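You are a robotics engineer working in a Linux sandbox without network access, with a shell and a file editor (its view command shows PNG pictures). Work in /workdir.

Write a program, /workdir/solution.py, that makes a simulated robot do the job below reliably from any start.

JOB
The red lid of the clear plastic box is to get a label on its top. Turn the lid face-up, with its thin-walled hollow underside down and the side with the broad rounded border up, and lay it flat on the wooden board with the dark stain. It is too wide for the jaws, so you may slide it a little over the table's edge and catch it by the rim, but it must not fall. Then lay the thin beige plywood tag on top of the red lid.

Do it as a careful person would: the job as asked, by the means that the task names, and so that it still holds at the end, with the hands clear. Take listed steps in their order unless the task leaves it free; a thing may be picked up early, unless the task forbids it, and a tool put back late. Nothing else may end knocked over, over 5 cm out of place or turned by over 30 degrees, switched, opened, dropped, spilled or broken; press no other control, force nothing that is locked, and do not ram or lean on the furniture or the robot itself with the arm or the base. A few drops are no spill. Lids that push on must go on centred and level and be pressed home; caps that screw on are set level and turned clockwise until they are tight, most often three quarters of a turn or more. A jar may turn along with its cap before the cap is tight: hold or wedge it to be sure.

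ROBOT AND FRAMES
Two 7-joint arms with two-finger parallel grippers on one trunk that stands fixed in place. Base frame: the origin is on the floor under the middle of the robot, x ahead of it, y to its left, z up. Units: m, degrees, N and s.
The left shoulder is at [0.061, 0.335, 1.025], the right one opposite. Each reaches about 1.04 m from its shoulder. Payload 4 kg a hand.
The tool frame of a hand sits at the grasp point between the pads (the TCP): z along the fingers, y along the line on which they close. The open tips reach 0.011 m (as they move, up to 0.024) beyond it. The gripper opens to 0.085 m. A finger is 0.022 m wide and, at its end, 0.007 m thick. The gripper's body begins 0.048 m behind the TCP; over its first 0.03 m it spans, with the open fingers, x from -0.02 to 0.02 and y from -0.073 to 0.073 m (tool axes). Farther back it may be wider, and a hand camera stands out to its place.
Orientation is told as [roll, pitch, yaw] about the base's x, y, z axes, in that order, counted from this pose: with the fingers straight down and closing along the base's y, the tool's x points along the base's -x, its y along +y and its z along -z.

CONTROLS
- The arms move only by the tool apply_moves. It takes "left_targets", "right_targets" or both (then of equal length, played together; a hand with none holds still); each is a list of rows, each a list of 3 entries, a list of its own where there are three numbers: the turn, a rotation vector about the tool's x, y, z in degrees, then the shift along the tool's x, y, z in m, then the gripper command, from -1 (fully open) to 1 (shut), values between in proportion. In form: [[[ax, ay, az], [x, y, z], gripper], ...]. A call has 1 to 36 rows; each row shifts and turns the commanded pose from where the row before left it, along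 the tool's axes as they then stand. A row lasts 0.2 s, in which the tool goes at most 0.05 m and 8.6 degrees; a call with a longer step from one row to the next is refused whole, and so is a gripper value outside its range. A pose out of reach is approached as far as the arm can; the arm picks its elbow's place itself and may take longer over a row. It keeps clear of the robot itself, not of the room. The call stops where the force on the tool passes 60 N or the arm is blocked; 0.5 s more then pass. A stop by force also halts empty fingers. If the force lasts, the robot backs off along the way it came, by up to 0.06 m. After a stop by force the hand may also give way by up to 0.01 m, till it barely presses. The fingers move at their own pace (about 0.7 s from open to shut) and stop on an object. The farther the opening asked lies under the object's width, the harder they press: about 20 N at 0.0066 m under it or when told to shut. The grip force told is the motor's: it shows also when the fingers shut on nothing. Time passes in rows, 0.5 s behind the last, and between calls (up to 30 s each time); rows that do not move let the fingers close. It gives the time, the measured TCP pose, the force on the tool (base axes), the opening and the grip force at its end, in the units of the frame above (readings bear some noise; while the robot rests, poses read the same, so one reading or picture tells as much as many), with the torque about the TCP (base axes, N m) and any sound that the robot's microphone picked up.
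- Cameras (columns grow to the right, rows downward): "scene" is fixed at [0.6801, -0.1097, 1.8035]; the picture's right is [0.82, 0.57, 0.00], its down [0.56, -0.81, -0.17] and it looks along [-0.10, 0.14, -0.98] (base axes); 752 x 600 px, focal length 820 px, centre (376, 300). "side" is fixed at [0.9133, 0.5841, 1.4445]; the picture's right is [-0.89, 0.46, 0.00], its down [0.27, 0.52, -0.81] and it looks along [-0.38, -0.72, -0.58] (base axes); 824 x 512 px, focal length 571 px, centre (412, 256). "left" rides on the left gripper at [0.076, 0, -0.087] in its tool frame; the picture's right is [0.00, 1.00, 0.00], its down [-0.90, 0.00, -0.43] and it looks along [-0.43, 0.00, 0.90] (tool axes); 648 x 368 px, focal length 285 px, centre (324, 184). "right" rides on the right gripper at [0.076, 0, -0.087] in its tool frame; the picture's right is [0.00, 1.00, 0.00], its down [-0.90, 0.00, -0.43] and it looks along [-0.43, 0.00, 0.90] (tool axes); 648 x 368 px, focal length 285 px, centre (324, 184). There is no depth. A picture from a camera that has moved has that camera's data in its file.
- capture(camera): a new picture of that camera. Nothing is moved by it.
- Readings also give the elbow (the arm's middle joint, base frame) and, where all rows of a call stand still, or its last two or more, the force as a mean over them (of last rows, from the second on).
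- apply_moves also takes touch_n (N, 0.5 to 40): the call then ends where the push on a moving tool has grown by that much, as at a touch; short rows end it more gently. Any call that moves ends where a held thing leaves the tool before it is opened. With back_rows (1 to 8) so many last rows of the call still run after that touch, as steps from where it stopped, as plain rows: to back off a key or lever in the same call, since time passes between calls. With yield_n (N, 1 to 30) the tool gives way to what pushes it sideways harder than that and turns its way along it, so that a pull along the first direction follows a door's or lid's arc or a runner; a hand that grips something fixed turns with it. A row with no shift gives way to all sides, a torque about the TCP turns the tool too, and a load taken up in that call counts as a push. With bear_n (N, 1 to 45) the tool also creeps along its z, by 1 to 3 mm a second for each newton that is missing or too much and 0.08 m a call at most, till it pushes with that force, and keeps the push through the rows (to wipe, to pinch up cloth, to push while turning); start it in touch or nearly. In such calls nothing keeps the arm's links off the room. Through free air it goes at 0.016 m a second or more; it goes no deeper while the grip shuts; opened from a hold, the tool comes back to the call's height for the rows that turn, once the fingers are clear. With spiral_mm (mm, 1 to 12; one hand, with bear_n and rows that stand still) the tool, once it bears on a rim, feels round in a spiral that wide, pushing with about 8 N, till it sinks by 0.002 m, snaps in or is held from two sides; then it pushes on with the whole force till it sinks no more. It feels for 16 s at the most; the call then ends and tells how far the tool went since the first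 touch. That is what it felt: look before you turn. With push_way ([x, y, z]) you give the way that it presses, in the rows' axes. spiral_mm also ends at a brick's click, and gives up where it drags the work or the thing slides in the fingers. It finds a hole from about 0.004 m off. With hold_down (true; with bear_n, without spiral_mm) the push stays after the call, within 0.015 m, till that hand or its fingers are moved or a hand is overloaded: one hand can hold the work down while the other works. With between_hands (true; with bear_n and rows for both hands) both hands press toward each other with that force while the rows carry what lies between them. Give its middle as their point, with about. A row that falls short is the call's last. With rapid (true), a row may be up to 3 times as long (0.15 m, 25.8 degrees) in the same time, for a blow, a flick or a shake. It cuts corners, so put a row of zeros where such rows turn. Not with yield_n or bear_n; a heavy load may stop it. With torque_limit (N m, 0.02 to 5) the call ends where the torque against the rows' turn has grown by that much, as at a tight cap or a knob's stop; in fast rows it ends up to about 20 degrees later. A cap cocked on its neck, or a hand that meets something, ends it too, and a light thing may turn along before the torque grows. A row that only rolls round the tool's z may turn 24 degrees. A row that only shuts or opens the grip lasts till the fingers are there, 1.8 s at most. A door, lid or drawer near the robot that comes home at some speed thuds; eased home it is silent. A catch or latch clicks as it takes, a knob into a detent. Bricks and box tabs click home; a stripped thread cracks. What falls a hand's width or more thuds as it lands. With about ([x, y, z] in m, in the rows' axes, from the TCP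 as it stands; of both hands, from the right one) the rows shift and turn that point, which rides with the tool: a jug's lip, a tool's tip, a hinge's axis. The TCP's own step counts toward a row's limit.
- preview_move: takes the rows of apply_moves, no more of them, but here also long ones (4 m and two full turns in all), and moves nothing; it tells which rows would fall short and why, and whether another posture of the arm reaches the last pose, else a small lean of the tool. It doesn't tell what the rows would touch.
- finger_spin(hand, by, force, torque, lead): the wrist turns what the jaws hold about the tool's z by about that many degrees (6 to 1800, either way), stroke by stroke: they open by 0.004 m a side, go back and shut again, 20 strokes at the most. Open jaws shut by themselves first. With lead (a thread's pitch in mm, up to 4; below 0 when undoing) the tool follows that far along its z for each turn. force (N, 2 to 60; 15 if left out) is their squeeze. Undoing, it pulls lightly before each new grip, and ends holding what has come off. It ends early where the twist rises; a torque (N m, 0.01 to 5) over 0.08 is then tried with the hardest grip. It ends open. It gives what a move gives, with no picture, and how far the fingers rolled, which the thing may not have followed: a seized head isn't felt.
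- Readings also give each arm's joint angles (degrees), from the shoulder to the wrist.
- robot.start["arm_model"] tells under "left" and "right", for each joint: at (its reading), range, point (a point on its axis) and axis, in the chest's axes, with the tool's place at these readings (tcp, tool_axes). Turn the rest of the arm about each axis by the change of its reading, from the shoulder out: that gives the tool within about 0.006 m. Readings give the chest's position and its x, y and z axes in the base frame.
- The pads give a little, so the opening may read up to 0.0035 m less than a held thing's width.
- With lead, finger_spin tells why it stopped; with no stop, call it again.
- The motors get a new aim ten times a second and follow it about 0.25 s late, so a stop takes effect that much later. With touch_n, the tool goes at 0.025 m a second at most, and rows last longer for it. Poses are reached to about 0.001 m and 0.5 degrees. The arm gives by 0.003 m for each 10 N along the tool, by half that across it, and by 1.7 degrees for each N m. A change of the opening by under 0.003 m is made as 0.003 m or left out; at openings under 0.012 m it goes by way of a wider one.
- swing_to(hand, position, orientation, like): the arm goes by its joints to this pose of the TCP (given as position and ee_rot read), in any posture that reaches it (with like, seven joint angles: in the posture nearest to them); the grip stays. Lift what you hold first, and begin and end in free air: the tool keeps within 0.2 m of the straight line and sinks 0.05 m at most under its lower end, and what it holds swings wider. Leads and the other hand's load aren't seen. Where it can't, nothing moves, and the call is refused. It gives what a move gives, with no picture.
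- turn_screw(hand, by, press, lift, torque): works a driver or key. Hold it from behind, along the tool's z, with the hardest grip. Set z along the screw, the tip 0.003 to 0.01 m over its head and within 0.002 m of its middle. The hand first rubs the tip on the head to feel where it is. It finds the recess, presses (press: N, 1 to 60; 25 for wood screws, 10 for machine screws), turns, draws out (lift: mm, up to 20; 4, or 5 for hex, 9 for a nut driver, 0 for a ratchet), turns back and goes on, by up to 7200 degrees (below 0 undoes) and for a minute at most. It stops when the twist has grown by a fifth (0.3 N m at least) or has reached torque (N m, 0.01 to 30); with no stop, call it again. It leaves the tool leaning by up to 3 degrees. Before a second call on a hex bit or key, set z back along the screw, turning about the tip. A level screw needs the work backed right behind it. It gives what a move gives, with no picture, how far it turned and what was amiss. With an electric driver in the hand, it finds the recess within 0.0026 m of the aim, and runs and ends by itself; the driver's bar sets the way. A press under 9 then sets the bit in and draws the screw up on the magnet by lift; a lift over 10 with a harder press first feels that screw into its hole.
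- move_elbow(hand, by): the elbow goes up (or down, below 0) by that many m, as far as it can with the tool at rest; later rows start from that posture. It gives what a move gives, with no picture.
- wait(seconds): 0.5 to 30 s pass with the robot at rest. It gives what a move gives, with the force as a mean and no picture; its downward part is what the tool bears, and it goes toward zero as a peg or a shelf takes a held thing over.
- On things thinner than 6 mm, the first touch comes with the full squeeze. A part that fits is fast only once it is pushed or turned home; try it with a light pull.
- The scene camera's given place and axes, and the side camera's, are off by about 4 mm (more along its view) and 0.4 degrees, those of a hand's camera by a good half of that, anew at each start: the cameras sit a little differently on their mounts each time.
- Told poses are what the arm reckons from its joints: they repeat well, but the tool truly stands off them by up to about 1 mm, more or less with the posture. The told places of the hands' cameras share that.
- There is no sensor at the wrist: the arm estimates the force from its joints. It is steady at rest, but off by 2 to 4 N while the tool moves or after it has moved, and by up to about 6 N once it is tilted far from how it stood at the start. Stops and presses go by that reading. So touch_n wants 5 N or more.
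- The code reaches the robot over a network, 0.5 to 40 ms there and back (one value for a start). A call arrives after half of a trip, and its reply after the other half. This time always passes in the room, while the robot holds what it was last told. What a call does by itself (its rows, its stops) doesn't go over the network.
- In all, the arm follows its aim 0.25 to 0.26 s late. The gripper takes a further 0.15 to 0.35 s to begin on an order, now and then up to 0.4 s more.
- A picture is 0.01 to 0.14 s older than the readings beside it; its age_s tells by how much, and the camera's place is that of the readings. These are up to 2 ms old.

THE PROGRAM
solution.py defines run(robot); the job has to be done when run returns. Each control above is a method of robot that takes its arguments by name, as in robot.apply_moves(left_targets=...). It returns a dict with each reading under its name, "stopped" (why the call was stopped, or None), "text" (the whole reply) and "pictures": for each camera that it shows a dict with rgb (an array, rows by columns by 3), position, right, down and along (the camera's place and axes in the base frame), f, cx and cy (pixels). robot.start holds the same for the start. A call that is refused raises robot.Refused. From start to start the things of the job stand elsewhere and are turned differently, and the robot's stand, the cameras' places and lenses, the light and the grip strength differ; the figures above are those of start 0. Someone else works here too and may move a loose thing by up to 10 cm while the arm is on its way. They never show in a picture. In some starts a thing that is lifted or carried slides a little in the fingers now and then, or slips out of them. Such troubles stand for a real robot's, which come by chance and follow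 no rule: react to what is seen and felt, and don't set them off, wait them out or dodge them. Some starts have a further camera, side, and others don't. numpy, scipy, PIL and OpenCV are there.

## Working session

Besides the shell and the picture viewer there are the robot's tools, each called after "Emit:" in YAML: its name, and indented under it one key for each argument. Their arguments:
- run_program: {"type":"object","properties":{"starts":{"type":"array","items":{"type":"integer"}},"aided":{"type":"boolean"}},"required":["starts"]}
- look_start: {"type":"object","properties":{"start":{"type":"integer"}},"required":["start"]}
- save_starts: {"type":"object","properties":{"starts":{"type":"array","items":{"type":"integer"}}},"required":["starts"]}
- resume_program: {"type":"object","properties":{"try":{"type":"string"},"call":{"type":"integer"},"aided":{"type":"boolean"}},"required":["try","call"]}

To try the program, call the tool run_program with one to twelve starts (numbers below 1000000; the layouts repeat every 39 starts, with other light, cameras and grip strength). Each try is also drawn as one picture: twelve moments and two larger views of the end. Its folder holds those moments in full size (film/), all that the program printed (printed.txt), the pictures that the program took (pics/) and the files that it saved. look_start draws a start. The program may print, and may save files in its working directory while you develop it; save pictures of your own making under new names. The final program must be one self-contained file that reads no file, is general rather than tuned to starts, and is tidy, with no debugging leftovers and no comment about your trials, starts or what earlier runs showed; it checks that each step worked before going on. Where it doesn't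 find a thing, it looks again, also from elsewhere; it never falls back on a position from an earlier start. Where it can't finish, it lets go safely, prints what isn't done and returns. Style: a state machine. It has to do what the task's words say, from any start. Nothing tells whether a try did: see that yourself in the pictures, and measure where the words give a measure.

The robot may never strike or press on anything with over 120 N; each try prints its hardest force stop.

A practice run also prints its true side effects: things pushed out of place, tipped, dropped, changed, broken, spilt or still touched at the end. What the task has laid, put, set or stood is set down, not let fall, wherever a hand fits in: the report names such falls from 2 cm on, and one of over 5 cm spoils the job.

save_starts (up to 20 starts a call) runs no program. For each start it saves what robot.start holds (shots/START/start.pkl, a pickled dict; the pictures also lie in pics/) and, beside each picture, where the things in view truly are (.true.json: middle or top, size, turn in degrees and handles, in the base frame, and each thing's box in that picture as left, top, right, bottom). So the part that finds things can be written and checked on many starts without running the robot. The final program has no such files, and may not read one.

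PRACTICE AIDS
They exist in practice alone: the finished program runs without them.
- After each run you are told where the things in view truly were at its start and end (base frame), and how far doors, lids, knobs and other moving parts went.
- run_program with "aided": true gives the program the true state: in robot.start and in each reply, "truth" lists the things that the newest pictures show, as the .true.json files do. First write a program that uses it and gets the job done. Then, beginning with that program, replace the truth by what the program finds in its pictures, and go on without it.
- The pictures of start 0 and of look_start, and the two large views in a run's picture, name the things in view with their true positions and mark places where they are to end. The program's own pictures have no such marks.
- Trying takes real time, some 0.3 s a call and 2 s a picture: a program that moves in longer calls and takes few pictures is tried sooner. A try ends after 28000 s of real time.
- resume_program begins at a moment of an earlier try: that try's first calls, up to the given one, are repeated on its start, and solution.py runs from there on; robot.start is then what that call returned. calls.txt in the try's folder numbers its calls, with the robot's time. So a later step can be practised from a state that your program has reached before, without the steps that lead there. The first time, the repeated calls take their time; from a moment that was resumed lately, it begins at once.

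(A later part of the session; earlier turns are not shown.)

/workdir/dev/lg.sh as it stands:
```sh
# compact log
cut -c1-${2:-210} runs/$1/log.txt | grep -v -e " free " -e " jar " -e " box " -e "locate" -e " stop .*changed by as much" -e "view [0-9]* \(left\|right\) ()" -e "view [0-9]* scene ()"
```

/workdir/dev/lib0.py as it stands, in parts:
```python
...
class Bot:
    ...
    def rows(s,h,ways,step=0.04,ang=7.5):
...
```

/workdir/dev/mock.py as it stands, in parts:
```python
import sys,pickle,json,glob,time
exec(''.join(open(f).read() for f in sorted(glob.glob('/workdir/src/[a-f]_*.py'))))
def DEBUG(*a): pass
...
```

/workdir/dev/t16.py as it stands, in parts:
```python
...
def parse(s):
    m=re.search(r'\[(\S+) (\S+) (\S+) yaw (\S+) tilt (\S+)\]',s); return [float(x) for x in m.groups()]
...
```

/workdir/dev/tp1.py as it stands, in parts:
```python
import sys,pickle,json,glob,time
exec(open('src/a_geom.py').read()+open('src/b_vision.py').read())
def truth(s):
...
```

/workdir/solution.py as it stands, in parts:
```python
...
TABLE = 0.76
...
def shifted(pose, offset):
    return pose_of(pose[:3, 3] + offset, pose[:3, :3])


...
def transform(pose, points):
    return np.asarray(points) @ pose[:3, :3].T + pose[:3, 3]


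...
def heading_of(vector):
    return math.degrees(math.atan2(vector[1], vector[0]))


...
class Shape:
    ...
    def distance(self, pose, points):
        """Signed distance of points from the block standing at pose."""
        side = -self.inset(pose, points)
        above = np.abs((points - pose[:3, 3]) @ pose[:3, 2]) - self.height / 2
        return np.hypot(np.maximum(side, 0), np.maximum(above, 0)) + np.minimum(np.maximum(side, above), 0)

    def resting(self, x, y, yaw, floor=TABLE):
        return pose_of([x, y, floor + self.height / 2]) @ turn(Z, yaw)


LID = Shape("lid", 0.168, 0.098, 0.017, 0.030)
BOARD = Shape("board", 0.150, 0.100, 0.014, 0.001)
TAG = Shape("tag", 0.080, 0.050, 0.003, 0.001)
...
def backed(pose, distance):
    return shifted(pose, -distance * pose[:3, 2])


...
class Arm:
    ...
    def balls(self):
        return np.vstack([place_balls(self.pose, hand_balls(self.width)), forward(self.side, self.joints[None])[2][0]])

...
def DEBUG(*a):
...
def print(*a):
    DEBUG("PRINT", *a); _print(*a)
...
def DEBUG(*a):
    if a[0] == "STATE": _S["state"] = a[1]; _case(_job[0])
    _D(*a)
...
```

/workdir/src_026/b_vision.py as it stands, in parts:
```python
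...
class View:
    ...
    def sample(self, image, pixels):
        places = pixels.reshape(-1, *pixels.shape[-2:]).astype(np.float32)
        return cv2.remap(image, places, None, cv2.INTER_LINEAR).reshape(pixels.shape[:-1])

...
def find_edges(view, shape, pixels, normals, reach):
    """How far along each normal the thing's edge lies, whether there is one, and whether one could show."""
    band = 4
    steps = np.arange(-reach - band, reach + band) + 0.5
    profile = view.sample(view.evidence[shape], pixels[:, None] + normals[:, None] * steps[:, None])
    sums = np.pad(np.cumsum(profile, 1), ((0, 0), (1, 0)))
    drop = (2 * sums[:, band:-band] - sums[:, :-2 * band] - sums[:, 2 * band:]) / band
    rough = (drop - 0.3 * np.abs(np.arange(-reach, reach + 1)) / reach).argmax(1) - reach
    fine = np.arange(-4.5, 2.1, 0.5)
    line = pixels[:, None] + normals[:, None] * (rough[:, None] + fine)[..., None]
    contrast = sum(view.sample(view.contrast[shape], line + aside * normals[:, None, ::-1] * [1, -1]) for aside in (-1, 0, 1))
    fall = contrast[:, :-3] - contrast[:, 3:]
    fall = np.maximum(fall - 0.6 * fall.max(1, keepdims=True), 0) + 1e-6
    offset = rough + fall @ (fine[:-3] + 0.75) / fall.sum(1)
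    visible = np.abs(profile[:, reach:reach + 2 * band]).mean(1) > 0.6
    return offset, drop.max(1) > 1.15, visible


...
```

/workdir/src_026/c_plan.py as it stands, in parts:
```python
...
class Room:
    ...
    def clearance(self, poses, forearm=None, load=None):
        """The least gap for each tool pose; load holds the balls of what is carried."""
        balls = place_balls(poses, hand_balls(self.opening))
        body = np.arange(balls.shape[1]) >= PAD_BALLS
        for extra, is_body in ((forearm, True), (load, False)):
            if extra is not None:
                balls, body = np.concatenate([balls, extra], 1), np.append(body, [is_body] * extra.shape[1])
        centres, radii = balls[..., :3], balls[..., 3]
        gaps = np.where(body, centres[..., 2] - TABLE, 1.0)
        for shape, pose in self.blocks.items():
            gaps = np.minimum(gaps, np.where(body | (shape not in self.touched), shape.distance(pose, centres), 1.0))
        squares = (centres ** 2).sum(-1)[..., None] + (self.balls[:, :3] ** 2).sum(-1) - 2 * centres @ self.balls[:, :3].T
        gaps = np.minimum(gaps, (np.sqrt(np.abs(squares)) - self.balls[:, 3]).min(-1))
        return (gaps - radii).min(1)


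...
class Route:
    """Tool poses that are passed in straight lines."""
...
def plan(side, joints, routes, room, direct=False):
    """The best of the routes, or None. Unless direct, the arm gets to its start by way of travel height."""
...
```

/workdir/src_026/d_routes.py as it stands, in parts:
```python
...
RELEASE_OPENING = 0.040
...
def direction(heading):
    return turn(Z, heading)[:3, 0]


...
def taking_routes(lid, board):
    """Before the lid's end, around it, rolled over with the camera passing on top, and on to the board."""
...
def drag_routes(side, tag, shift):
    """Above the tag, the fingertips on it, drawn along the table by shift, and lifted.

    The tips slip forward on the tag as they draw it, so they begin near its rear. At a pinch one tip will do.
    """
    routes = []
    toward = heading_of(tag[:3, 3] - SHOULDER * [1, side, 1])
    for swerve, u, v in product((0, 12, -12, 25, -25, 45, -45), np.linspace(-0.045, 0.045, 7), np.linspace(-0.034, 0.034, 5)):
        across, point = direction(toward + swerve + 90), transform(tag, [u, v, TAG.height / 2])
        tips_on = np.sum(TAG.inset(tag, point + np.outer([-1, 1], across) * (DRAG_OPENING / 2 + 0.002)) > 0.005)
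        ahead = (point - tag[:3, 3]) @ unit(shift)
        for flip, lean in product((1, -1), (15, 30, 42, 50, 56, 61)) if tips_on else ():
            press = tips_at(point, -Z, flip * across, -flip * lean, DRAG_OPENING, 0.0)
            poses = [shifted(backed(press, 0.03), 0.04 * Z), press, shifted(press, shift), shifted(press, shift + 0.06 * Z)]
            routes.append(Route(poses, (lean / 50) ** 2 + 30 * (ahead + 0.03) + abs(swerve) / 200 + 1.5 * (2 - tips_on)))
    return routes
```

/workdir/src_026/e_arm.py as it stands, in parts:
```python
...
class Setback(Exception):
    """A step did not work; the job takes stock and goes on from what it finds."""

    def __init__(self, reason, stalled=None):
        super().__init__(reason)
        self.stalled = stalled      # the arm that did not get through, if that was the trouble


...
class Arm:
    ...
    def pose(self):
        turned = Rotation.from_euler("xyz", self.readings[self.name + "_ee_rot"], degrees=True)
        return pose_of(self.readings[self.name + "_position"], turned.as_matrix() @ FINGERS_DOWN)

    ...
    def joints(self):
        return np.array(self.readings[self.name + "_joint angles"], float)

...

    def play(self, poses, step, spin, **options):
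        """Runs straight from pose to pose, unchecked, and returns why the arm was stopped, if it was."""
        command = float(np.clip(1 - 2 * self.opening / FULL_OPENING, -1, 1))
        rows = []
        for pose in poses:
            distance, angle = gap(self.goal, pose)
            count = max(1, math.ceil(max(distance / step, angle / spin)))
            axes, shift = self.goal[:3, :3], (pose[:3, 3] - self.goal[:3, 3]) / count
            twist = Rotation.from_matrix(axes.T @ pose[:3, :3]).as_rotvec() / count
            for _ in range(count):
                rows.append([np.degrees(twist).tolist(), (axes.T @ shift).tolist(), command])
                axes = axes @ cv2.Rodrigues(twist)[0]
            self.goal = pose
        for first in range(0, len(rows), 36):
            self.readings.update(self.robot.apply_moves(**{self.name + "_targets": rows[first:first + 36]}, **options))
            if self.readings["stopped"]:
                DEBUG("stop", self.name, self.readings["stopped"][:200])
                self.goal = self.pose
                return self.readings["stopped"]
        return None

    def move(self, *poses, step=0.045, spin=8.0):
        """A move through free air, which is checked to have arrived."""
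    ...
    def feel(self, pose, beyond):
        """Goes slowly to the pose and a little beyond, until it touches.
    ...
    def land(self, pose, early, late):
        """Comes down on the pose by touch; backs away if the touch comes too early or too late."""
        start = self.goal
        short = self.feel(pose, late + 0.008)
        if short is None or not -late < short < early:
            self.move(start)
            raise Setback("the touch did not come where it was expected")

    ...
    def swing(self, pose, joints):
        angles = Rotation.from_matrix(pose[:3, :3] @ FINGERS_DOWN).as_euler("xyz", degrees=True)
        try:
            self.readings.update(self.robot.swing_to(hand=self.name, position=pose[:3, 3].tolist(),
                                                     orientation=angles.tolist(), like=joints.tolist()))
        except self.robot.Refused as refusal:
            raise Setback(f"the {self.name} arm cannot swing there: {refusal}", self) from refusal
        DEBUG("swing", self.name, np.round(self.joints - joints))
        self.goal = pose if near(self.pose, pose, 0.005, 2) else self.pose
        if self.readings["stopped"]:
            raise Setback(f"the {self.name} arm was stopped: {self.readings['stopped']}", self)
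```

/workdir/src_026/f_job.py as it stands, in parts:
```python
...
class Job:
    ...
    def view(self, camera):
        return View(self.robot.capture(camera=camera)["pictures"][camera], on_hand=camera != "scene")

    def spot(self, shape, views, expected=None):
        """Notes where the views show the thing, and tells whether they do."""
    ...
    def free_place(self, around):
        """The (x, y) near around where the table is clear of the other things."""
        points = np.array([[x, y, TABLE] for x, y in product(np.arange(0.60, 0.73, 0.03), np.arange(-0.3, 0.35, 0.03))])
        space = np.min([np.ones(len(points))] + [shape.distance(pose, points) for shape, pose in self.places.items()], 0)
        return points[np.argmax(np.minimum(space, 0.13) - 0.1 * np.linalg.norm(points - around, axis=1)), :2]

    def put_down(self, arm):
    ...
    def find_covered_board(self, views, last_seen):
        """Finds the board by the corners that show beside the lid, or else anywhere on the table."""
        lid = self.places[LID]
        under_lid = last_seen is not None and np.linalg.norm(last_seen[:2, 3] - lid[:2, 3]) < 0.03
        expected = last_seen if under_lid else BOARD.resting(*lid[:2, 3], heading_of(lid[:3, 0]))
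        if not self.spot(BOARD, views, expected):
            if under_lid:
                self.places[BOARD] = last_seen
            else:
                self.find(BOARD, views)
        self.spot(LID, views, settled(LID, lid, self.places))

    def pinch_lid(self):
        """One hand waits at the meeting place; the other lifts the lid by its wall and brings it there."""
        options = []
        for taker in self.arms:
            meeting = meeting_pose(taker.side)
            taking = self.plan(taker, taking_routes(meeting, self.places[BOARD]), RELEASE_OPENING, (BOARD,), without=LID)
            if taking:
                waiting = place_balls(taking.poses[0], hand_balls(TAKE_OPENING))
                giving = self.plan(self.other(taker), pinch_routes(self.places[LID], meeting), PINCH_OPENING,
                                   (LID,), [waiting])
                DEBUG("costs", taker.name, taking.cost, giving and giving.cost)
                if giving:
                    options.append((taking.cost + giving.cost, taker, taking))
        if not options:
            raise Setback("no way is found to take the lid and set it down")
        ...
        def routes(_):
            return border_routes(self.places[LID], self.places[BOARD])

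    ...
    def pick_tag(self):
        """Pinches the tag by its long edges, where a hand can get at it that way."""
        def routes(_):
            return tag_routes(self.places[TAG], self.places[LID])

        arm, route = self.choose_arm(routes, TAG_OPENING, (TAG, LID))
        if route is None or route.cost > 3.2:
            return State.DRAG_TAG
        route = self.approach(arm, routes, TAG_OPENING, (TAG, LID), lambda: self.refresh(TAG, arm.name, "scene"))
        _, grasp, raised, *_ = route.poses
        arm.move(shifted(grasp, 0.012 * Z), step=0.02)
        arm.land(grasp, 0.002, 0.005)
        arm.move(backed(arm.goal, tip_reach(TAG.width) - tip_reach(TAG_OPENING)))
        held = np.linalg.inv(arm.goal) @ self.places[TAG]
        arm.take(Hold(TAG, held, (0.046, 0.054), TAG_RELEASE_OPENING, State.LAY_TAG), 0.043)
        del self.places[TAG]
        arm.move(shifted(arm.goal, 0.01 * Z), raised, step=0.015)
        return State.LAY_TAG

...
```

```bash
cd /workdir; python - <<'EOF'
import re
def sub(f,a,b):
    s=open(f).read(); assert s.count(a)==1,(f,a,s.count(a)); open(f,'w').write(s.replace(a,b))
f='src/f_job.py'
sub(f,'''        under_lid = last_seen is not None and np.linalg.norm(last_seen[:2, 3] - lid[:2, 3]) < 0.03
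        expected = last_seen if under_lid else BOARD.resting(*lid[:2, 3], heading_of(lid[:3, 0]))
        if not self.spot(BOARD, views, expected):
            if under_lid:
                self.places[BOARD] = last_seen
''','''        expected = BOARD.resting(*lid[:2, 3], heading_of(lid[:3, 0])) if last_seen is None else last_seen
        if not self.spot(BOARD, views, expected):
            if last_seen is not None and np.linalg.norm(last_seen[:2, 3] - lid[:2, 3]) < 0.03:
                self.places[BOARD] = last_seen
''')
sub(f,'''        arm.land(grasp, 0.002, 0.005)
        arm.move(backed(''','''        if grasp_on_floor:
            arm.land(grasp, 0.002, 0.005)
        else:
            arm.feel(grasp, 0.003)
        arm.move(backed('''.replace("grasp_on_floor","self.places[TAG][2, 3] < TABLE + TAG.height"))
f='src/e_arm.py'
sub(f,'''    def play(self, poses, step, spin, **options):
''','''    def call(self, control, **arguments):
        """Runs one of the robot's controls and returns why it was stopped, if it was."""
        try:
            self.readings.update(control(**arguments))
        except self.robot.Refused as refusal:
            self.goal = self.pose
            raise Setback(f"a move of the {self.name} arm was refused: {refusal}", self) from refusal
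        return self.readings["stopped"]

    def play(self, poses, step, spin, **options):
''')
sub(f,'''            self.readings.update(self.robot.apply_moves(**{self.name + "_targets": rows[first:first + 36]}, **options))
            if self.readings["stopped"]:
                DEBUG("stop", self.name, self.readings["stopped"][:200])
                self.goal = self.pose
                return self.readings["stopped"]
''','''            stopped = self.call(self.robot.apply_moves, **{self.name + "_targets": rows[first:first + 36]}, **options)
            if stopped:
                DEBUG("stop", self.name, stopped[:200])
                self.goal = self.pose
                return stopped
''')
sub(f,'''        try:
            self.readings.update(self.robot.swing_to(hand=self.name, position=pose[:3, 3].tolist(),
                                                     orientation=angles.tolist(), like=joints.tolist()))
        except self.robot.Refused as refusal:
            raise Setback(f"the {self.name} arm cannot swing there: {refusal}", self) from refusal
''','''        stopped = self.call(self.robot.swing_to, hand=self.name, position=pose[:3, 3].tolist(),
                            orientation=angles.tolist(), like=joints.tolist())
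''')
sub(f,'''        if self.readings["stopped"]:
            raise Setback(f"the {self.name} arm was stopped: {self.readings['stopped']}", self)
''','''        if stopped:
            raise Setback(f"the {self.name} arm was stopped: {stopped}", self)
''')
EOF
cat > final.py <<'EOF'
"""Builds solution.py from src/ without the debugging lines, and checks it for unused names."""
import ast, glob, re, collections
text = "".join(open(f).read() for f in sorted(glob.glob("/workdir/src/[a-f]_*.py")))
text = "".join(l for l in text.splitlines(True) if not l.strip().startswith("DEBUG("))
text = re.sub(r"\n+(# -{10,})", r"\n\n\n\1", text).rstrip() + "\n"
assert "DEBUG" not in text
tree = ast.parse(text)
loads = collections.Counter(n.id for n in ast.walk(tree) if isinstance(n, ast.Name) and isinstance(n.ctx, ast.Load))
attrs = collections.Counter(n.attr for n in ast.walk(tree) if isinstance(n, ast.Attribute) and isinstance(n.ctx, ast.Load))
for n in ast.walk(tree):
    if isinstance(n, (ast.FunctionDef, ast.ClassDef)) and not loads[n.name] and not attrs[n.name] and n.name not in ("__init__",):
        print("unused def", n.name)
    if isinstance(n, ast.Attribute) and isinstance(n.ctx, ast.Store) and not attrs[n.attr]: print("unused attr", n.attr)
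    if isinstance(n, ast.alias) and not loads[n.asname or n.name]: print("unused import", n.name)
    if isinstance(n, ast.FunctionDef):
        l = {m.id for m in ast.walk(n) if isinstance(m, ast.Name) and isinstance(m.ctx, ast.Load)}
        for m in ast.walk(n):
            if isinstance(m, ast.Name) and isinstance(m.ctx, ast.Store) and m.id not in l and m.id != "_": print("unused local", n.name, m.id)
            if isinstance(m, ast.arg) and m.arg not in l and m.arg not in ("_", "self"): print("unused arg", n.name, m.arg)
for n in tree.body:
    if isinstance(n, ast.Assign):
        for m in ast.walk(n):
            if isinstance(m, ast.Name) and isinstance(m.ctx, ast.Store) and not loads[m.id]: print("unused const", m.id)
for i, l in enumerate(text.splitlines(), 1):
    if len(l) > 120: print("long", i, len(l), l.strip()[:70])
open("/workdir/solution.py", "w").write(text)
print(len(text.splitlines()), "lines")
EOF
python final.py; python -c "import pyflakes" ; grep -n "def pick_tag" -A24 solution.py
```

```text
long 268 126 contrast = sum(view.sample(view.contrast[shape], line + aside * normal
long 530 122 squares = (centres ** 2).sum(-1)[..., None] + (self.balls[:, :3] ** 2)
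long 826 126 for swerve, u, v in product((0, 12, -12, 25, -25, 45, -45), np.linspac
long 832 124 poses = [shifted(backed(press, 0.03), 0.04 * Z), press, shifted(press,
long 833 121 routes.append(Route(poses, (lean / 50) ** 2 + 30 * (ahead + 0.03) + ab
long 1176 121 space = np.min([np.ones(len(points))] + [shape.distance(pose, points) 
long 1252 121 taking = self.plan(taker, taking_routes(meeting, self.places[BOARD]), 
1439 lines
1350:    def pick_tag(self):
1351-        """Pinches the tag by its long edges, where a hand can get at it that way."""
1352-        def routes(_):
1353-            return tag_routes(self.places[TAG], self.places[LID])
1354-
1355-        arm, route = self.choose_arm(routes, TAG_OPENING, (TAG, LID))
1356-        if route is None or route.cost > 3.2:
1357-            return State.DRAG_TAG
1358-        route = self.approach(arm, routes, TAG_OPENING, (TAG, LID), lambda: self.refresh(TAG, arm.name, "scene"))
1359-        _, grasp, raised, *_ = route.poses
1360-        arm.move(shifted(grasp, 0.012 * Z), step=0.02)
1361-        if self.places[TAG][2, 3] < TABLE + TAG.height:
1362-            arm.land(grasp, 0.002, 0.005)
1363-        else:
1364-            arm.feel(grasp, 0.003)
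1365-        arm.move(backed(arm.goal, tip_reach(TAG.width) - tip_reach(TAG_OPENING)))
1366-        held = np.linalg.inv(arm.goal) @ self.places[TAG]
1367-        arm.take(Hold(TAG, held, (0.046, 0.054), TAG_RELEASE_OPENING, State.LAY_TAG), 0.043)
1368-        del self.places[TAG]
1369-        arm.move(shifted(arm.goal, 0.01 * Z), raised, step=0.015)
1370-        return State.LAY_TAG
1371-
1372-    def drag_tag(self):
1373-        """Draws the tag with the fingertips to where it can be pinched."""
1374-        def routes(arm):Traceback (most recent call last):
  File "<string>", line 1, in <module>
    import pyflakes
ModuleNotFoundError: No module named 'pyflakes'
```

```bash
cd /workdir; python - <<'EOF'
def sub(f,a,b):
    s=open(f).read(); assert s.count(a)==1,(f,a,s.count(a)); open(f,'w').write(s.replace(a,b))
sub('src/b_vision.py','''    contrast = sum(view.sample(view.contrast[shape], line + aside * normals[:, None, ::-1] * [1, -1]) for aside in (-1, 0, 1))
''','''    tangents = normals[:, None, ::-1] * [1, -1]
    contrast = sum(view.sample(view.contrast[shape], line + aside * tangents) for aside in (-1, 0, 1))
''')
sub('src/c_plan.py','''        squares = (centres ** 2).sum(-1)[..., None] + (self.balls[:, :3] ** 2).sum(-1) - 2 * centres @ self.balls[:, :3].T
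''','''        others = self.balls[:, :3]
        squares = (centres ** 2).sum(-1)[..., None] + (others ** 2).sum(-1) - 2 * centres @ others.T
''')
sub('src/d_routes.py','''    for swerve, u, v in product((0, 12, -12, 25, -25, 45, -45), np.linspace(-0.045, 0.045, 7), np.linspace(-0.034, 0.034, 5)):
        across, point = direction(toward + swerve + 90), transform(tag, [u, v, TAG.height / 2])
''','''    spots = product(np.linspace(-0.045, 0.045, 7), np.linspace(-0.034, 0.034, 5))
    for swerve, spot in product((0, 12, -12, 25, -25, 45, -45), spots):
        across, point = direction(toward + swerve + 90), transform(tag, [*spot, TAG.height / 2])
''')
sub('src/d_routes.py','''            poses = [shifted(backed(press, 0.03), 0.04 * Z), press, shifted(press, shift), shifted(press, shift + 0.06 * Z)]
            routes.append(Route(poses, (lean / 50) ** 2 + 30 * (ahead + 0.03) + abs(swerve) / 200 + 1.5 * (2 - tips_on)))
''','''            drawn = shifted(press, shift)
            poses = [shifted(backed(press, 0.03), 0.04 * Z), press, drawn, shifted(drawn, 0.06 * Z)]
            cost = (lean / 50) ** 2 + 30 * (ahead + 0.03) + abs(swerve) / 200 + 1.5 * (2 - tips_on)
            routes.append(Route(poses, cost))
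''')
sub('src/d_routes.py','''    The tips slip forward on the tag as they draw it, so they begin near its rear. At a pinch one tip will do.
''','''    The tips slip forward on the tag as they draw it, so they begin near its rear. If need be, one tip will do.
''')
sub('src/f_job.py','''        points = np.array([[x, y, TABLE] for x, y in product(np.arange(0.60, 0.73, 0.03), np.arange(-0.3, 0.35, 0.03))])
        space = np.min([np.ones(len(points))] + [shape.distance(pose, points) for shape, pose in self.places.items()], 0)
        return points[np.argmax(np.minimum(space, 0.13) - 0.1 * np.linalg.norm(points - around, axis=1)), :2]
''','''        points = np.array(list(product(np.arange(0.60, 0.73, 0.03), np.arange(-0.3, 0.35, 0.03), [TABLE])))
        space = np.full(len(points), 0.13)
        for shape, pose in self.places.items():
            space = np.minimum(space, shape.distance(pose, points))
        return points[np.argmax(space - 0.1 * np.linalg.norm(points - around, axis=1)), :2]
''')
sub('src/f_job.py','''            taking = self.plan(taker, taking_routes(meeting, self.places[BOARD]), RELEASE_OPENING, (BOARD,), without=LID)
''','''            routes = taking_routes(meeting, self.places[BOARD])
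            taking = self.plan(taker, routes, RELEASE_OPENING, (BOARD,), without=LID)
''')
sub('src/f_job.py','''        if self.places[TAG][2, 3] < TABLE + TAG.height:
            arm.land(grasp, 0.002, 0.005)
        else:
            arm.feel(grasp, 0.003)
''','''        if self.places[TAG][2, 3] < TABLE + TAG.height:
            arm.land(grasp, 0.002, 0.005)
        else:
            arm.feel(grasp, 0.003)      # beside a propped-up tag the fingertips may meet nothing
''')
EOF
python final.py; sh build.sh dev/x_slip.py; grep -c DEBUG solution.py
```

```text
1447 lines
23
```

Emit:
run_program:
  starts: [99,85,124,138]
  aided: true

```text
start 99: the program ran to its end; ended at 356 s after 196 calls; force stops 0; side effects: none; picture: runs/027_start99/film.png
truly, at the start (base frame, m): lid middle [0.803, -0.1, 0.768], turned -92.0 degrees; brown wooden board middle [0.615, 0.195, 0.767], turned -60.0 degrees; plywood tag middle [0.771, 0.096, 0.761], turned -92.0 degrees
truly, at the end (base frame, m): lid middle [0.616, 0.193, 0.782], turned -84.0 degrees; brown wooden board middle [0.615, 0.195, 0.767], turned -60.0 degrees; plywood tag middle [0.706, 0.155, 0.771], turned -98.0 degrees; lidded box middle [0.663, -0.532, 0.79], turned -92.0 degrees
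truly, parts that move: block pair turns from 0 (shut) to 16 (open) degrees: 0 at the start, 0 to 0 on the way, 0 at the end; block pair turns from 0 (shut) to 16 (open) degrees: 0 at the start, 0 to 0 on the way, 0 at the end; left table drawer slides from 0 (shut) to 300 (open) mm: 0 at the start, 0 to 0 on the way, 0 at the end; block pair turns from 0 (shut) to 16 (open) degrees: 0 at the start, 0 to 0 on the way, 0 at the end; block pair turns from 0 (shut) to 16 (open) degrees: -0 at the start, -0 to -0 on the way, -0 at the end; block pair turns from 0 (shut) to 16 (open) degrees: -0 at the start, -0 to -0 on the way, -0 at the end; block pair turns from 0 (shut) to 16 (open) degrees: 0 at the start, 0 to 0 on the way, 0 at the end; block pair turns from 0 (shut) to 16 (open) degrees: -0 at the start, -0 to -0 on the way, -0 at the end
TEST CASE H
LAY_TAG: the tag is not in the left hand
DRAG_TAG: the tag is no longer where it was
DRAG_TAG: the tag is no longer where it was
DRAG_TAG: the tag is no longer where it was
DRAG_TAG: the tag is no longer where it was
DRAG_TAG: the tag is no longer where it was
DRAG_TAG: the tag is no longer where it was
DRAG_TAG: the tag is no longer where it was
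DRAG_TAG: the tag is no longer where it was
Not done: the tag does not lie on the lid.

start 85: the program ran to its end; ended at 169 s after 94 calls; force stops 0; side effects: none; picture: runs/027_start85/film.png
truly, at the start (base frame, m): lid middle [0.803, -0.1, 0.768], turned -92.0 degrees; brown wooden board middle [0.54, 0.065, 0.767], turned 159.0 degrees; plywood tag middle [0.85, 0.074, 0.761], turned -49.0 degrees
truly, at the end (base frame, m): lid middle [0.536, 0.058, 0.782], turned -72.0 degrees; brown wooden board middle [0.54, 0.065, 0.767], turned 159.0 degrees; plywood tag middle [0.538, 0.059, 0.788], turned -72.0 degrees
truly, parts that move: left table drawer slides from 0 (shut) to 300 (open) mm: 0 at the start, 0 to 0 on the way, 0 at the end; block pair turns from 0 (shut) to 16 (open) degrees: 0 at the start, 0 to 0 on the way, 0 at the end; block pair turns from 0 (shut) to 16 (open) degrees: 0 at the start, 0 to 0 on the way, 0 at the end; block pair turns from 0 (shut) to 16 (open) degrees: 0.1 at the start, 0.1 to 0.1 on the way, 0.1 at the end; block pair turns from 0 (shut) to 16 (open) degrees: 0.1 at the start, 0.1 to 0.1 on the way, 0.1 at the end; block pair turns from 0 (shut) to 16 (open) degrees: 0.1 at the start, 0.1 to 0.1 on the way, 0.1 at the end; block pair turns from 0 (shut) to 16 (open) degrees: 0 at the start, 0 to 0 on the way, 0 at the end; block pair turns from 0 (shut) to 16 (open) degrees: 0.1 at the start, 0.1 to 0.1 on the way, 0.1 at the end
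TEST CASE C
PINCH_LID: the lid is not in the right hand
Done: the lid lies face-up on the board and the tag lies on the lid.

start 124: the program ran to its end; ended at 169 s after 94 calls; force stops 0; side effects: none; picture: runs/027_start124/film.png
truly, at the start (base frame, m): lid middle [0.803, -0.1, 0.768], turned -92.0 degrees; brown wooden board middle [0.54, 0.065, 0.767], turned 159.0 degrees; plywood tag middle [0.85, 0.074, 0.761], turned -49.0 degrees
truly, at the end (base frame, m): lid middle [0.522, 0.054, 0.782], turned -78.0 degrees; brown wooden board middle [0.54, 0.065, 0.767], turned 159.0 degrees; plywood tag middle [0.521, 0.053, 0.788], turned -79.0 degrees
truly, parts that move: left table drawer slides from 0 (shut) to 300 (open) mm: 0 at the start, 0 to 0 on the way, 0 at the end; block pair turns from 0 (shut) to 16 (open) degrees: 0 at the start, 0 to 0 on the way, 0 at the end; block pair turns from 0 (shut) to 16 (open) degrees: 0 at the start, 0 to 0 on the way, 0 at the end; block pair turns from 0 (shut) to 16 (open) degrees: 0.1 at the start, 0.1 to 0.1 on the way, 0.1 at the end; block pair turns from 0 (shut) to 16 (open) degrees: 0.1 at the start, 0.1 to 0.1 on the way, 0.1 at the end; block pair turns from 0 (shut) to 16 (open) degrees: 0.1 at the start, 0.1 to 0.1 on the way, 0.1 at the end; block pair turns from 0 (shut) to 16 (open) degrees: 0 at the start, 0 to 0 on the way, 0 at the end; block pair turns from 0 (shut) to 16 (open) degrees: 0.1 at the start, 0.1 to 0.1 on the way, 0.1 at the end
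TEST CASE C
PINCH_LID: the lid is not in the right hand
Done: the lid lies face-up on the board and the tag lies on the lid.

start 138: the program ran to its end; ended at 230 s after 124 calls; force stops 0; side effects: none; picture: runs/027_start138/film.png
truly, at the start (base frame, m): lid middle [0.803, -0.1, 0.768], turned -92.0 degrees; brown wooden board middle [0.615, 0.195, 0.767], turned -60.0 degrees; plywood tag middle [0.771, 0.096, 0.761], turned -92.0 degrees
truly, at the end (base frame, m): lid middle [0.615, 0.19, 0.782], turned -84.0 degrees; brown wooden board middle [0.615, 0.195, 0.767], turned -60.0 degrees; plywood tag middle [0.618, 0.188, 0.788], turned -85.0 degrees
truly, parts that move: block pair turns from 0 (shut) to 16 (open) degrees: 0 at the start, 0 to 0 on the way, 0 at the end; block pair turns from 0 (shut) to 16 (open) degrees: 0 at the start, 0 to 0 on the way, 0 at the end; left table drawer slides from 0 (shut) to 300 (open) mm: 0 at the start, 0 to 0 on the way, 0 at the end; block pair turns from 0 (shut) to 16 (open) degrees: 0 at the start, 0 to 0 on the way, 0 at the end; block pair turns from 0 (shut) to 16 (open) degrees: -0 at the start, -0 to -0 on the way, -0 at the end; block pair turns from 0 (shut) to 16 (open) degrees: -0 at the start, -0 to -0 on the way, -0 at the end; block pair turns from 0 (shut) to 16 (open) degrees: 0 at the start, 0 to 0 on the way, 0 at the end; block pair turns from 0 (shut) to 16 (open) degrees: -0 at the start, -0 to -0 on the way, -0 at the end
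TEST CASE H
LAY_TAG: the tag is not in the left hand
Done: the lid lies face-up on the board and the tag lies on the lid.
```

```bash
cd /workdir; cut -c1-200 runs/027_start99/log.txt | sed -n '/DROPPED/,$p' | grep -v -e " jar " -e " box " | head -70; echo; sh dev/lg.sh 027_start124 200 | sed -n '/DROPPED/,$p' | head -70
```

```text
 91.9 DROPPED
 91.9 PRINT LAY_TAG: the tag is not in the left hand
 91.9 STATE RECOVER
 94.3 STATE SURVEY
 97.5   view 16 scene ((lid,(0.616,0.193,0.782),-84,0),(brown,(0.615,0.195,0.767),-60,0),(plywo,(0.706,0.163,0.771),-93,23))
 97.5   view 17 left ((lid,(0.616,0.193,0.782),-84,0),(brown,(0.615,0.195,0.767),-60,0),(plywo,(0.706,0.163,0.771),-93,23))
 97.5   view 18 right ((lid,(0.616,0.193,0.782),-84,0),(brown,(0.615,0.195,0.767),-60,0),(plywo,(0.706,0.163,0.771),-93,23))
 97.5 locate board False ((0.42,0.45),(0.44,0.45),(0.5,0.23))
 97.5 locate lid False ((0.97,1),(0.98,1),(0.98,1))
 97.5 free [0.6155 0.1955 0.7730 yaw 96.1 tilt 2.0]
 97.5 spot lid [0.6164 0.1931 0.7685 yaw 95.9 tilt 0.0]
 97.5 locate board True ((0.84,0.22),(0.5,0.23),(0.35,0.23),(0.12,0.11))
 97.5 free [0.6166 0.1930 0.7670 yaw 120.3 tilt 0.0]
 97.5 spot board [0.6166 0.1931 0.7670 yaw 120.3 tilt 0.0]
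 97.5 locate lid True ((0.97,1),(0.97,1),(0.93,1),(0.98,1))
 97.5 free [0.6153 0.1957 0.7741 yaw 96.1 tilt 1.6]
 97.5 spot lid [0.6140 0.1920 0.7825 yaw 96.0 tilt 0.0]
 97.5 lid offset [-0.0027, -0.0011]
 97.5 locate tag True ((0,0),(0.76,0.83),(0.55,0.16),(0.35,0.06))
 97.5 free [0.6982 0.1597 0.7878 yaw 86.6 tilt 0.1]
 97.5 spot tag [0.7056 0.1620 0.7685 yaw 87.0 tilt 18.4]
 97.5 locate tag False ((0.84,0.83),(0.01,0.01),(0.45,0.31))
 97.5 free [0.7080 0.1645 0.7614 yaw 86.7 tilt 0.1]
 97.5 spot tag [0.7058 0.1619 0.7685 yaw 87.0 tilt 18.4]
 97.5 STATE PICK_TAG
 97.5 costs (None,None)
 97.5 STATE DRAG_TAG
 97.5 costs (0.95,1.11)
 97.5 drag [-0.0, -0.14, 0.0]
 97.5 route left 0.95  [0.7275 0.1749 0.7904 yaw -14.6 tilt 165.0]
111.4 swing left [0.0, 0.0, 1.0, -0.0, -0.0, -1.0, 0.0]
113.1   view 19 left ((lid,(0.616,0.193,0.782),-84,0),(brown,(0.615,0.195,0.767),-60,0),(plywo,(0.706,0.163,0.771),-93,23))
113.1   view 20 scene ((lid,(0.616,0.193,0.782),-84,0),(brown,(0.615,0.195,0.767),-60,0),(plywo,(0.706,0.163,0.771),-93,23))
113.1 locate tag True ((0.88,0.66),(0.84,0.59),(0.05,0.04),(0.03,0.03))
113.1 free [0.7034 0.1625 0.7692 yaw 87.3 tilt 18.5]
113.1 spot tag [0.7030 0.1625 0.7685 yaw 87.3 tilt 18.4]
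117.4 stop left stopped in row 6 (left hand): the force on the tool changed by as much as was asked; the commanded pose now lies on the row's line, as far along as the tool got
117.4 touch short 0.0035
122.8 STATE SURVEY
126.9   view 21 scene ((lid,(0.616,0.193,0.782),-84,0),(brown,(0.615,0.195,0.767),-60,0),(plywo,(0.707,0.157,0.771),-100,23))
126.9   view 22 left ((lid,(0.616,0.193,0.782),-84,0),(brown,(0.615,0.195,0.767),-60,0),(plywo,(0.707,0.157,0.771),-100,23))
126.9   view 23 right ((lid,(0.616,0.193,0.782),-84,0),(brown,(0.615,0.195,0.767),-60,0),(plywo,(0.707,0.157,0.771),-100,23))
126.9 locate board False ((0.41,0.53),(0.64,0.6),(0.58,0.64))
126.9 locate lid False ((0.97,1),(0.96,1),(0.94,1))
126.9 free [0.6159 0.1906 0.7757 yaw 96.1 tilt 2.2]
126.9 spot lid [0.6177 0.1928 0.7685 yaw 95.8 tilt 0.0]
126.9 locate board True ((0.94,0.19),(0.47,0.21),(0.33,0.2),(0.14,0.1))
126.9 free [0.6180 0.1938 0.7669 yaw 119.5 tilt 0.0]
126.9 spot board [0.6181 0.1939 0.7670 yaw 119.5 tilt 0.0]
126.9 locate lid True ((0.96,1),(0.96,1),(0.97,1),(0.93,1))
126.9 free [0.6146 0.1855 0.7801 yaw 96.1 tilt 2.0]
126.9 spot lid [0.6138 0.1882 0.7825 yaw 96.0 tilt 0.0]
126.9 lid offset [-0.0042, -0.0057]
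126.9 locate tag True ((0,0),(0.8,0.84),(0.07,0.02),(0.22,0.06))
126.9 free [0.6980 0.1479 0.7879 yaw 79.5 tilt 0.1]
126.9 spot tag [0.7060 0.1555 0.7685 yaw 79.7 tilt 18.4]
126.9 locate tag False ((0.84,0.84),(0.01,0.01),(0.01,0.01))
126.9 free [0.7100 0.1617 0.7614 yaw 79.5 tilt 0.1]
126.9 spot tag [0.7062 0.1555 0.7685 yaw 79.7 tilt 18.4]
126.9 STATE PICK_TAG
126.9 costs (None,None)
126.9 STATE DRAG_TAG
126.9 costs (1.15,1.83)
126.9 drag [0.0259, -0.0966, 0.0]
126.9 route left 1.15  [0.7228 0.1674 0.7907 yaw -3.1 tilt 150.0]
135.1   view 24 left ((lid,(0.616,0.193,0.782),-84,0),(brown,(0.615,0.195,0.767),-60,0),(plywo,(0.707,0.157,0.771),-100,23))
135.1   view 25 scene ((lid,(0.616,0.193,0.782),-84,0),(brown,(0.615,0.195,0.767),-60,0),(plywo,(0.707,0.157,0.771),-100,23))
135.1 locate tag True ((0.93,0.69),(0.9,0.68),(0.01,0.01),(0.01,0.01))
135.1 free [0.7047 0.1561 0.7689 yaw 79.9 tilt 18.5]
135.1 spot tag [0.7045 0.1561 0.7685 yaw 79.9 tilt 18.4]

 35.5 DROPPED
 35.5 PRINT PINCH_LID: the lid is not in the right hand
 35.5 STATE RECOVER
 39.5 STATE SURVEY
 49.6   view 5 scene ((lid,(0.603,0.019,0.78),-70,172),(brown,(0.54,0.065,0.767),159,0),(plywo,(0.85,0.074,0.761),-49,0))
 49.6   view 6 left ((lid,(0.603,0.019,0.78),-70,172),(brown,(0.54,0.065,0.767),159,0),(plywo,(0.85,0.074,0.761),-49,0))
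 49.6   view 7 right ((lid,(0.603,0.019,0.78),-70,172),(brown,(0.54,0.065,0.767),159,0),(plywo,(0.85,0.074,0.761),-49,0))
 49.6 spot lid [0.6087 0.0140 0.7685 yaw 109.2 tilt 0.0]
 49.6 spot board [0.5414 0.0634 0.7670 yaw 160.4 tilt 0.0]
 49.6 spot lid [0.6050 0.0187 0.7778 yaw 110.2 tilt 7.2]
 58.1 swing left [0.0, 1.0, 0.0, -1.0, 1.0, 0.0, -0.0]
 59.4   view 8 left ((lid,(0.603,0.019,0.78),-70,172),(brown,(0.54,0.065,0.767),159,0),(plywo,(0.85,0.074,0.761),-49,0))
 62.7 spot lid [0.6030 0.0198 0.7793 yaw 109.5 tilt 7.5]
 62.7 rim contrast 0.1991
 62.7 STATE PINCH_LID
 62.7 costs left 0.7251 0.323
 62.7 costs right 0.6279 1.044
 73.3 swing left [0.0, 3.0, -1.0, -2.0, 2.0, 1.0, -1.0]
 74.6 route right 0.32  [0.6297 -0.0606 0.7933 yaw 18.8 tilt 170.9]
 80.2   view 9 right ((lid,(0.603,0.019,0.78),-70,172),(brown,(0.54,0.065,0.767),159,0),(plywo,(0.85,0.074,0.761),-49,0))
 80.2   view 10 scene ((lid,(0.603,0.019,0.78),-70,172),(brown,(0.54,0.065,0.767),159,0),(plywo,(0.85,0.074,0.761),-49,0))
 80.2 spot lid [0.6061 0.0194 0.7777 yaw 110.2 tilt 7.2]
 86.7 touch short -0.0024
 88.9 take lid 0.0031 34
 92.2 STATE HAND_OVER
 92.2   view 11 right ((lid,(0.597,0.021,0.909),-70,178),(brown,(0.54,0.065,0.767),159,0),(plywo,(0.85,0.074,0.761),-49,0))
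 92.2   view 12 scene ((lid,(0.597,0.021,0.909),-70,178),(brown,(0.54,0.065,0.767),159,0),(plywo,(0.85,0.074,0.761),-49,0))
 92.2 hold [0.6002 0.0177 0.9096 yaw 110.1 tilt 178.4] (0.003203,1.445)
 96.5 take lid 0.0168 38.4
100.0 STATE TURN_LID
109.2 STATE SET_LID_DOWN
109.2   view 13 right ((lid,(0.599,0.023,0.909),-70,1),(brown,(0.54,0.065,0.767),159,0),(plywo,(0.85,0.074,0.761),-49,0))
109.2   view 14 scene ((lid,(0.599,0.023,0.909),-70,1),(brown,(0.54,0.065,0.767),159,0),(plywo,(0.85,0.074,0.761),-49,0))
109.2 hold [0.6014 0.0216 0.9105 yaw 109.7 tilt 0.2] (0.002781,0.1742)
109.2 spot board [0.5350 0.0659 0.7670 yaw 159.2 tilt 0.0]
109.2 route left 0.37 direct [0.5029 0.1462 0.8366 yaw -159.9 tilt 108.0]
111.1   view 15 right ((lid,(0.533,0.066,0.857),-70,18),(brown,(0.54,0.065,0.767),159,0),(plywo,(0.85,0.074,0.761),-49,0))
111.1   view 16 scene ((lid,(0.533,0.066,0.857),-70,18),(brown,(0.54,0.065,0.767),159,0),(plywo,(0.85,0.074,0.761),-49,0))
111.1 hold [0.5360 0.0635 0.8574 yaw 109.7 tilt 17.8] (0.001325,0.06458)
111.1 spot board [0.5423 0.0627 0.7670 yaw 158.9 tilt 0.0]
123.8 STATE SURVEY
133.4   view 17 scene ((lid,(0.524,0.054,0.782),-78,0),(brown,(0.54,0.065,0.767),159,0),(plywo,(0.85,0.074,0.761),-49,0))
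133.4   view 18 left ((lid,(0.524,0.054,0.782),-78,0),(brown,(0.54,0.065,0.767),159,0),(plywo,(0.85,0.074,0.761),-49,0))
133.4   view 19 right ((lid,(0.524,0.054,0.782),-78,0),(brown,(0.54,0.065,0.767),159,0),(plywo,(0.85,0.074,0.761),-49,0))
133.4 spot lid [0.5237 0.0546 0.7685 yaw 101.0 tilt 0.0]
133.4 spot board [0.5362 0.0619 0.7670 yaw 158.9 tilt 0.0]
133.4 spot lid [0.5222 0.0548 0.7825 yaw 101.2 tilt 0.0]
133.4 lid offset [-0.0141, -0.0071]
133.4 spot tag [0.8496 0.0744 0.7615 yaw 131.0 tilt 0.0]
133.4 STATE PICK_TAG
133.4 costs (1.17,None)
133.4 route left 1.17  [0.8490 0.0750 0.7804 yaw -49.0 tilt 150.0]
142.9 swing left [1.0, -0.0, 2.0, 0.0, -2.0, -1.0, 1.0]
144.7   view 20 left ((lid,(0.524,0.054,0.782),-78,0),(brown,(0.54,0.065,0.767),159,0),(plywo,(0.85,0.074,0.761),-49,0))
144.7   view 21 scene ((lid,(0.524,0.054,0.782),-78,0),(brown,(0.54,0.065,0.767),159,0),(plywo,(0.85,0.074,0.761),-49,0))
144.7 spot tag [0.8494 0.0730 0.7615 yaw 130.9 tilt 0.0]
149.4 touch short -0.0002
151.6 take tag 0.0501 30.5
153.5 STATE LAY_TAG
153.5 route left 0.27 direct [0.5217 0.0574 0.8106 yaw -78.8 tilt 150.0]
156.5   view 22 left ((lid,(0.524,0.054,0.782),-78,0),(brown,(0.54,0.065,0.767),159,0),(plywo,(0.522,0.055,0.848),-79,0))
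156.5   view 23 right ((lid,(0.524,0.054,0.782),-78,0),(brown,(0.54,0.065,0.767),159,0),(plywo,(0.522,0.055,0.848),-79,0))
156.5   view 24 scene ((lid,(0.524,0.054,0.782),-78,0),(brown,(0.54,0.065,0.767),159,0),(plywo,(0.522,0.055,0.848),-79,0))
156.5 spot lid [0.5221 0.0530 0.7825 yaw 101.1 tilt 0.0]
161.4 touch short 0.0000
166.0 STATE SURVEY
169.1   view 25 scene ((lid,(0.522,0.054,0.782),-78,0),(brown,(0.54,0.065,0.767),159,0),(plywo,(0.521,0.053,0.788),-79,0))
169.1   view 26 left ((lid,(0.522,0.054,0.782),-78,0),(brown,(0.54,0.065,0.767),159,0),(plywo,(0.521,0.053,0.788),-79,0))
169.1   view 27 right ((lid,(0.522,0.054,0.782),-78,0),(brown,(0.54,0.065,0.767),159,0),(plywo,(0.521,0.053,0.788),-79,0))
169.1 spot lid [0.5219 0.0544 0.7685 yaw 100.7 tilt 0.0]
```

View /workdir/runs/027_start99/film.png

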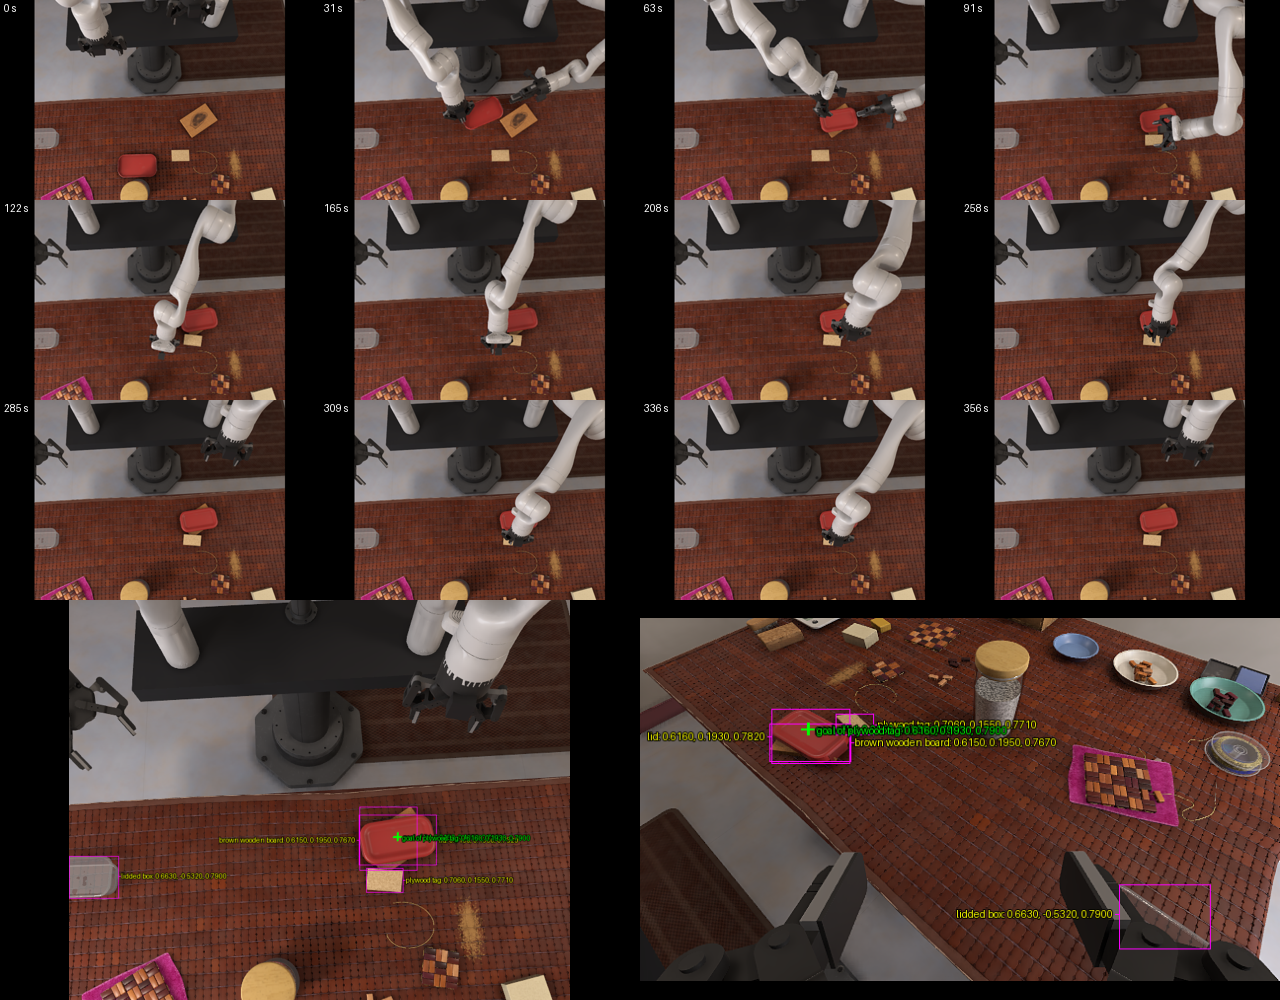

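```bash
cd /workdir; cut -c1-200 runs/027_start99/log.txt | awk '$1>135' | grep -e "tag" -e TAG -e drag -e route -e touch -e "view" | grep -v -e "view [0-9]* right" | sed 's/(lid,.*(plywo/(plywo/' | head -70
```

```text
135.1   view 24 left ((plywo,(0.707,0.157,0.771),-100,23))
135.1   view 25 scene ((plywo,(0.707,0.157,0.771),-100,23))
135.1 locate tag True ((0.93,0.69),(0.9,0.68),(0.01,0.01),(0.01,0.01))
135.1 spot tag [0.7045 0.1561 0.7685 yaw 79.9 tilt 18.4]
139.7 touch short 0.0020
147.7   view 26 scene ((plywo,(0.706,0.157,0.772),-100,24))
147.7   view 27 left ((plywo,(0.706,0.157,0.772),-100,24))
147.7 locate tag True ((0,0),(0.7,0.85),(0.16,0.04),(0.24,0.05))
147.7 locate tag False ((0.82,0.85),(0.02,0.02),(0.02,0.02))
147.7 spot tag [0.7051 0.1553 0.7685 yaw 80.0 tilt 18.4]
147.7 STATE PICK_TAG
147.7 STATE DRAG_TAG
147.7 drag [0.0259, -0.0966, 0.0]
147.7 route left 1.18  [0.7217 0.1673 0.7907 yaw -3.2 tilt 150.0]
156.2   view 29 left ((plywo,(0.706,0.157,0.772),-100,24))
156.2   view 30 scene ((plywo,(0.706,0.157,0.772),-100,24))
156.2 locate tag True ((0.91,0.65),(0.88,0.67),(0.01,0.01),(0.02,0.02))
156.2 spot tag [0.7030 0.1556 0.7685 yaw 80.3 tilt 18.4]
160.5 touch short 0.0027
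168.5   view 31 scene ((plywo,(0.705,0.157,0.772),-99,24))
168.5   view 32 left ((plywo,(0.705,0.157,0.772),-99,24))
168.5 locate tag True ((0,0),(0.69,0.85),(0.34,0.08),(0.19,0.03))
168.5 locate tag False ((0.82,0.85),(0.01,0.01),(0,0))
168.5 spot tag [0.7050 0.1550 0.7685 yaw 80.3 tilt 18.4]
168.5 STATE PICK_TAG
168.5 STATE DRAG_TAG
168.5 drag [0.0259, -0.0966, 0.0]
168.5 route left 1.28  [0.7173 0.1982 0.7958 yaw -15.2 tilt 165.0]
177.6   view 34 left ((plywo,(0.705,0.157,0.772),-99,24))
177.6   view 35 scene ((plywo,(0.705,0.157,0.772),-99,24))
177.6 locate tag True ((0.89,0.8),(0.82,0.71),(0.04,0.04),(0.01,0.01))
177.6 spot tag [0.7018 0.1562 0.7685 yaw 80.8 tilt 18.4]
182.0 touch short 0.0023
190.5   view 36 scene ((plywo,(0.706,0.155,0.771),-98,23))
190.5   view 37 left ((plywo,(0.706,0.155,0.771),-98,23))
190.5 locate tag True ((0,0),(0.79,0.84),(0.36,0.09),(0.33,0.39))
190.5 spot tag [0.7056 0.1529 0.7685 yaw 82.1 tilt 18.4]
190.5 locate tag False ((0.83,0.84),(0.02,0.02),(0.01,0.01))
190.5 spot tag [0.7057 0.1529 0.7685 yaw 82.0 tilt 18.4]
190.5 STATE PICK_TAG
190.5 STATE DRAG_TAG
190.5 drag [0.0259, -0.0966, 0.0]
190.5 route left 1.26  [0.7285 0.1642 0.7904 yaw 164.7 tilt 165.0]
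209.7   view 39 left ((plywo,(0.706,0.155,0.771),-98,23))
209.7   view 40 scene ((plywo,(0.706,0.155,0.771),-98,23))
209.7 locate tag True ((0.76,0.67),(0.7,0.52),(0.01,0.01),(0.01,0.01))
209.7 spot tag [0.7161 0.1540 0.7685 yaw 82.8 tilt 18.4]
214.5 touch short -0.0039
222.4   view 41 scene ((plywo,(0.706,0.155,0.771),-98,23))
222.4   view 42 left ((plywo,(0.706,0.155,0.771),-98,23))
222.4 locate tag True ((0,0),(0.79,0.85),(0.44,0.09),(0.29,0.07))
222.4 spot tag [0.7077 0.1540 0.7685 yaw 82.1 tilt 18.4]
222.4 locate tag False ((0.78,0.85),(0.01,0.01),(0.01,0.01))
222.4 spot tag [0.7078 0.1539 0.7685 yaw 82.1 tilt 18.4]
222.4 STATE PICK_TAG
222.4 STATE DRAG_TAG
222.4 drag [-0.0, -0.1, 0.0]
222.4 route left 1.02  [0.7239 0.1666 0.7907 yaw 176.8 tilt 150.0]
231.8   view 44 left ((plywo,(0.706,0.155,0.771),-98,23))
231.8   view 45 scene ((plywo,(0.706,0.155,0.771),-98,23))
231.8 locate tag True ((0.71,0.61),(0.62,0.65),(0.02,0.02),(0,0))
231.8 PRINT DRAG_TAG: the tag is no longer where it was
235.8   view 46 scene ((plywo,(0.706,0.155,0.771),-98,23))
235.8   view 47 left ((plywo,(0.706,0.155,0.771),-98,23))
235.8 locate tag True ((0,0),(0.78,0.85),(0.33,0.08),(0.33,0.06))
235.8 spot tag [0.7075 0.1540 0.7685 yaw 82.1 tilt 18.4]
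235.8 locate tag False ((0.81,0.84),(0,0),(0.01,0.01))
235.8 spot tag [0.7076 0.1539 0.7685 yaw 82.1 tilt 18.4]
235.8 STATE PICK_TAG
235.8 STATE DRAG_TAG
```

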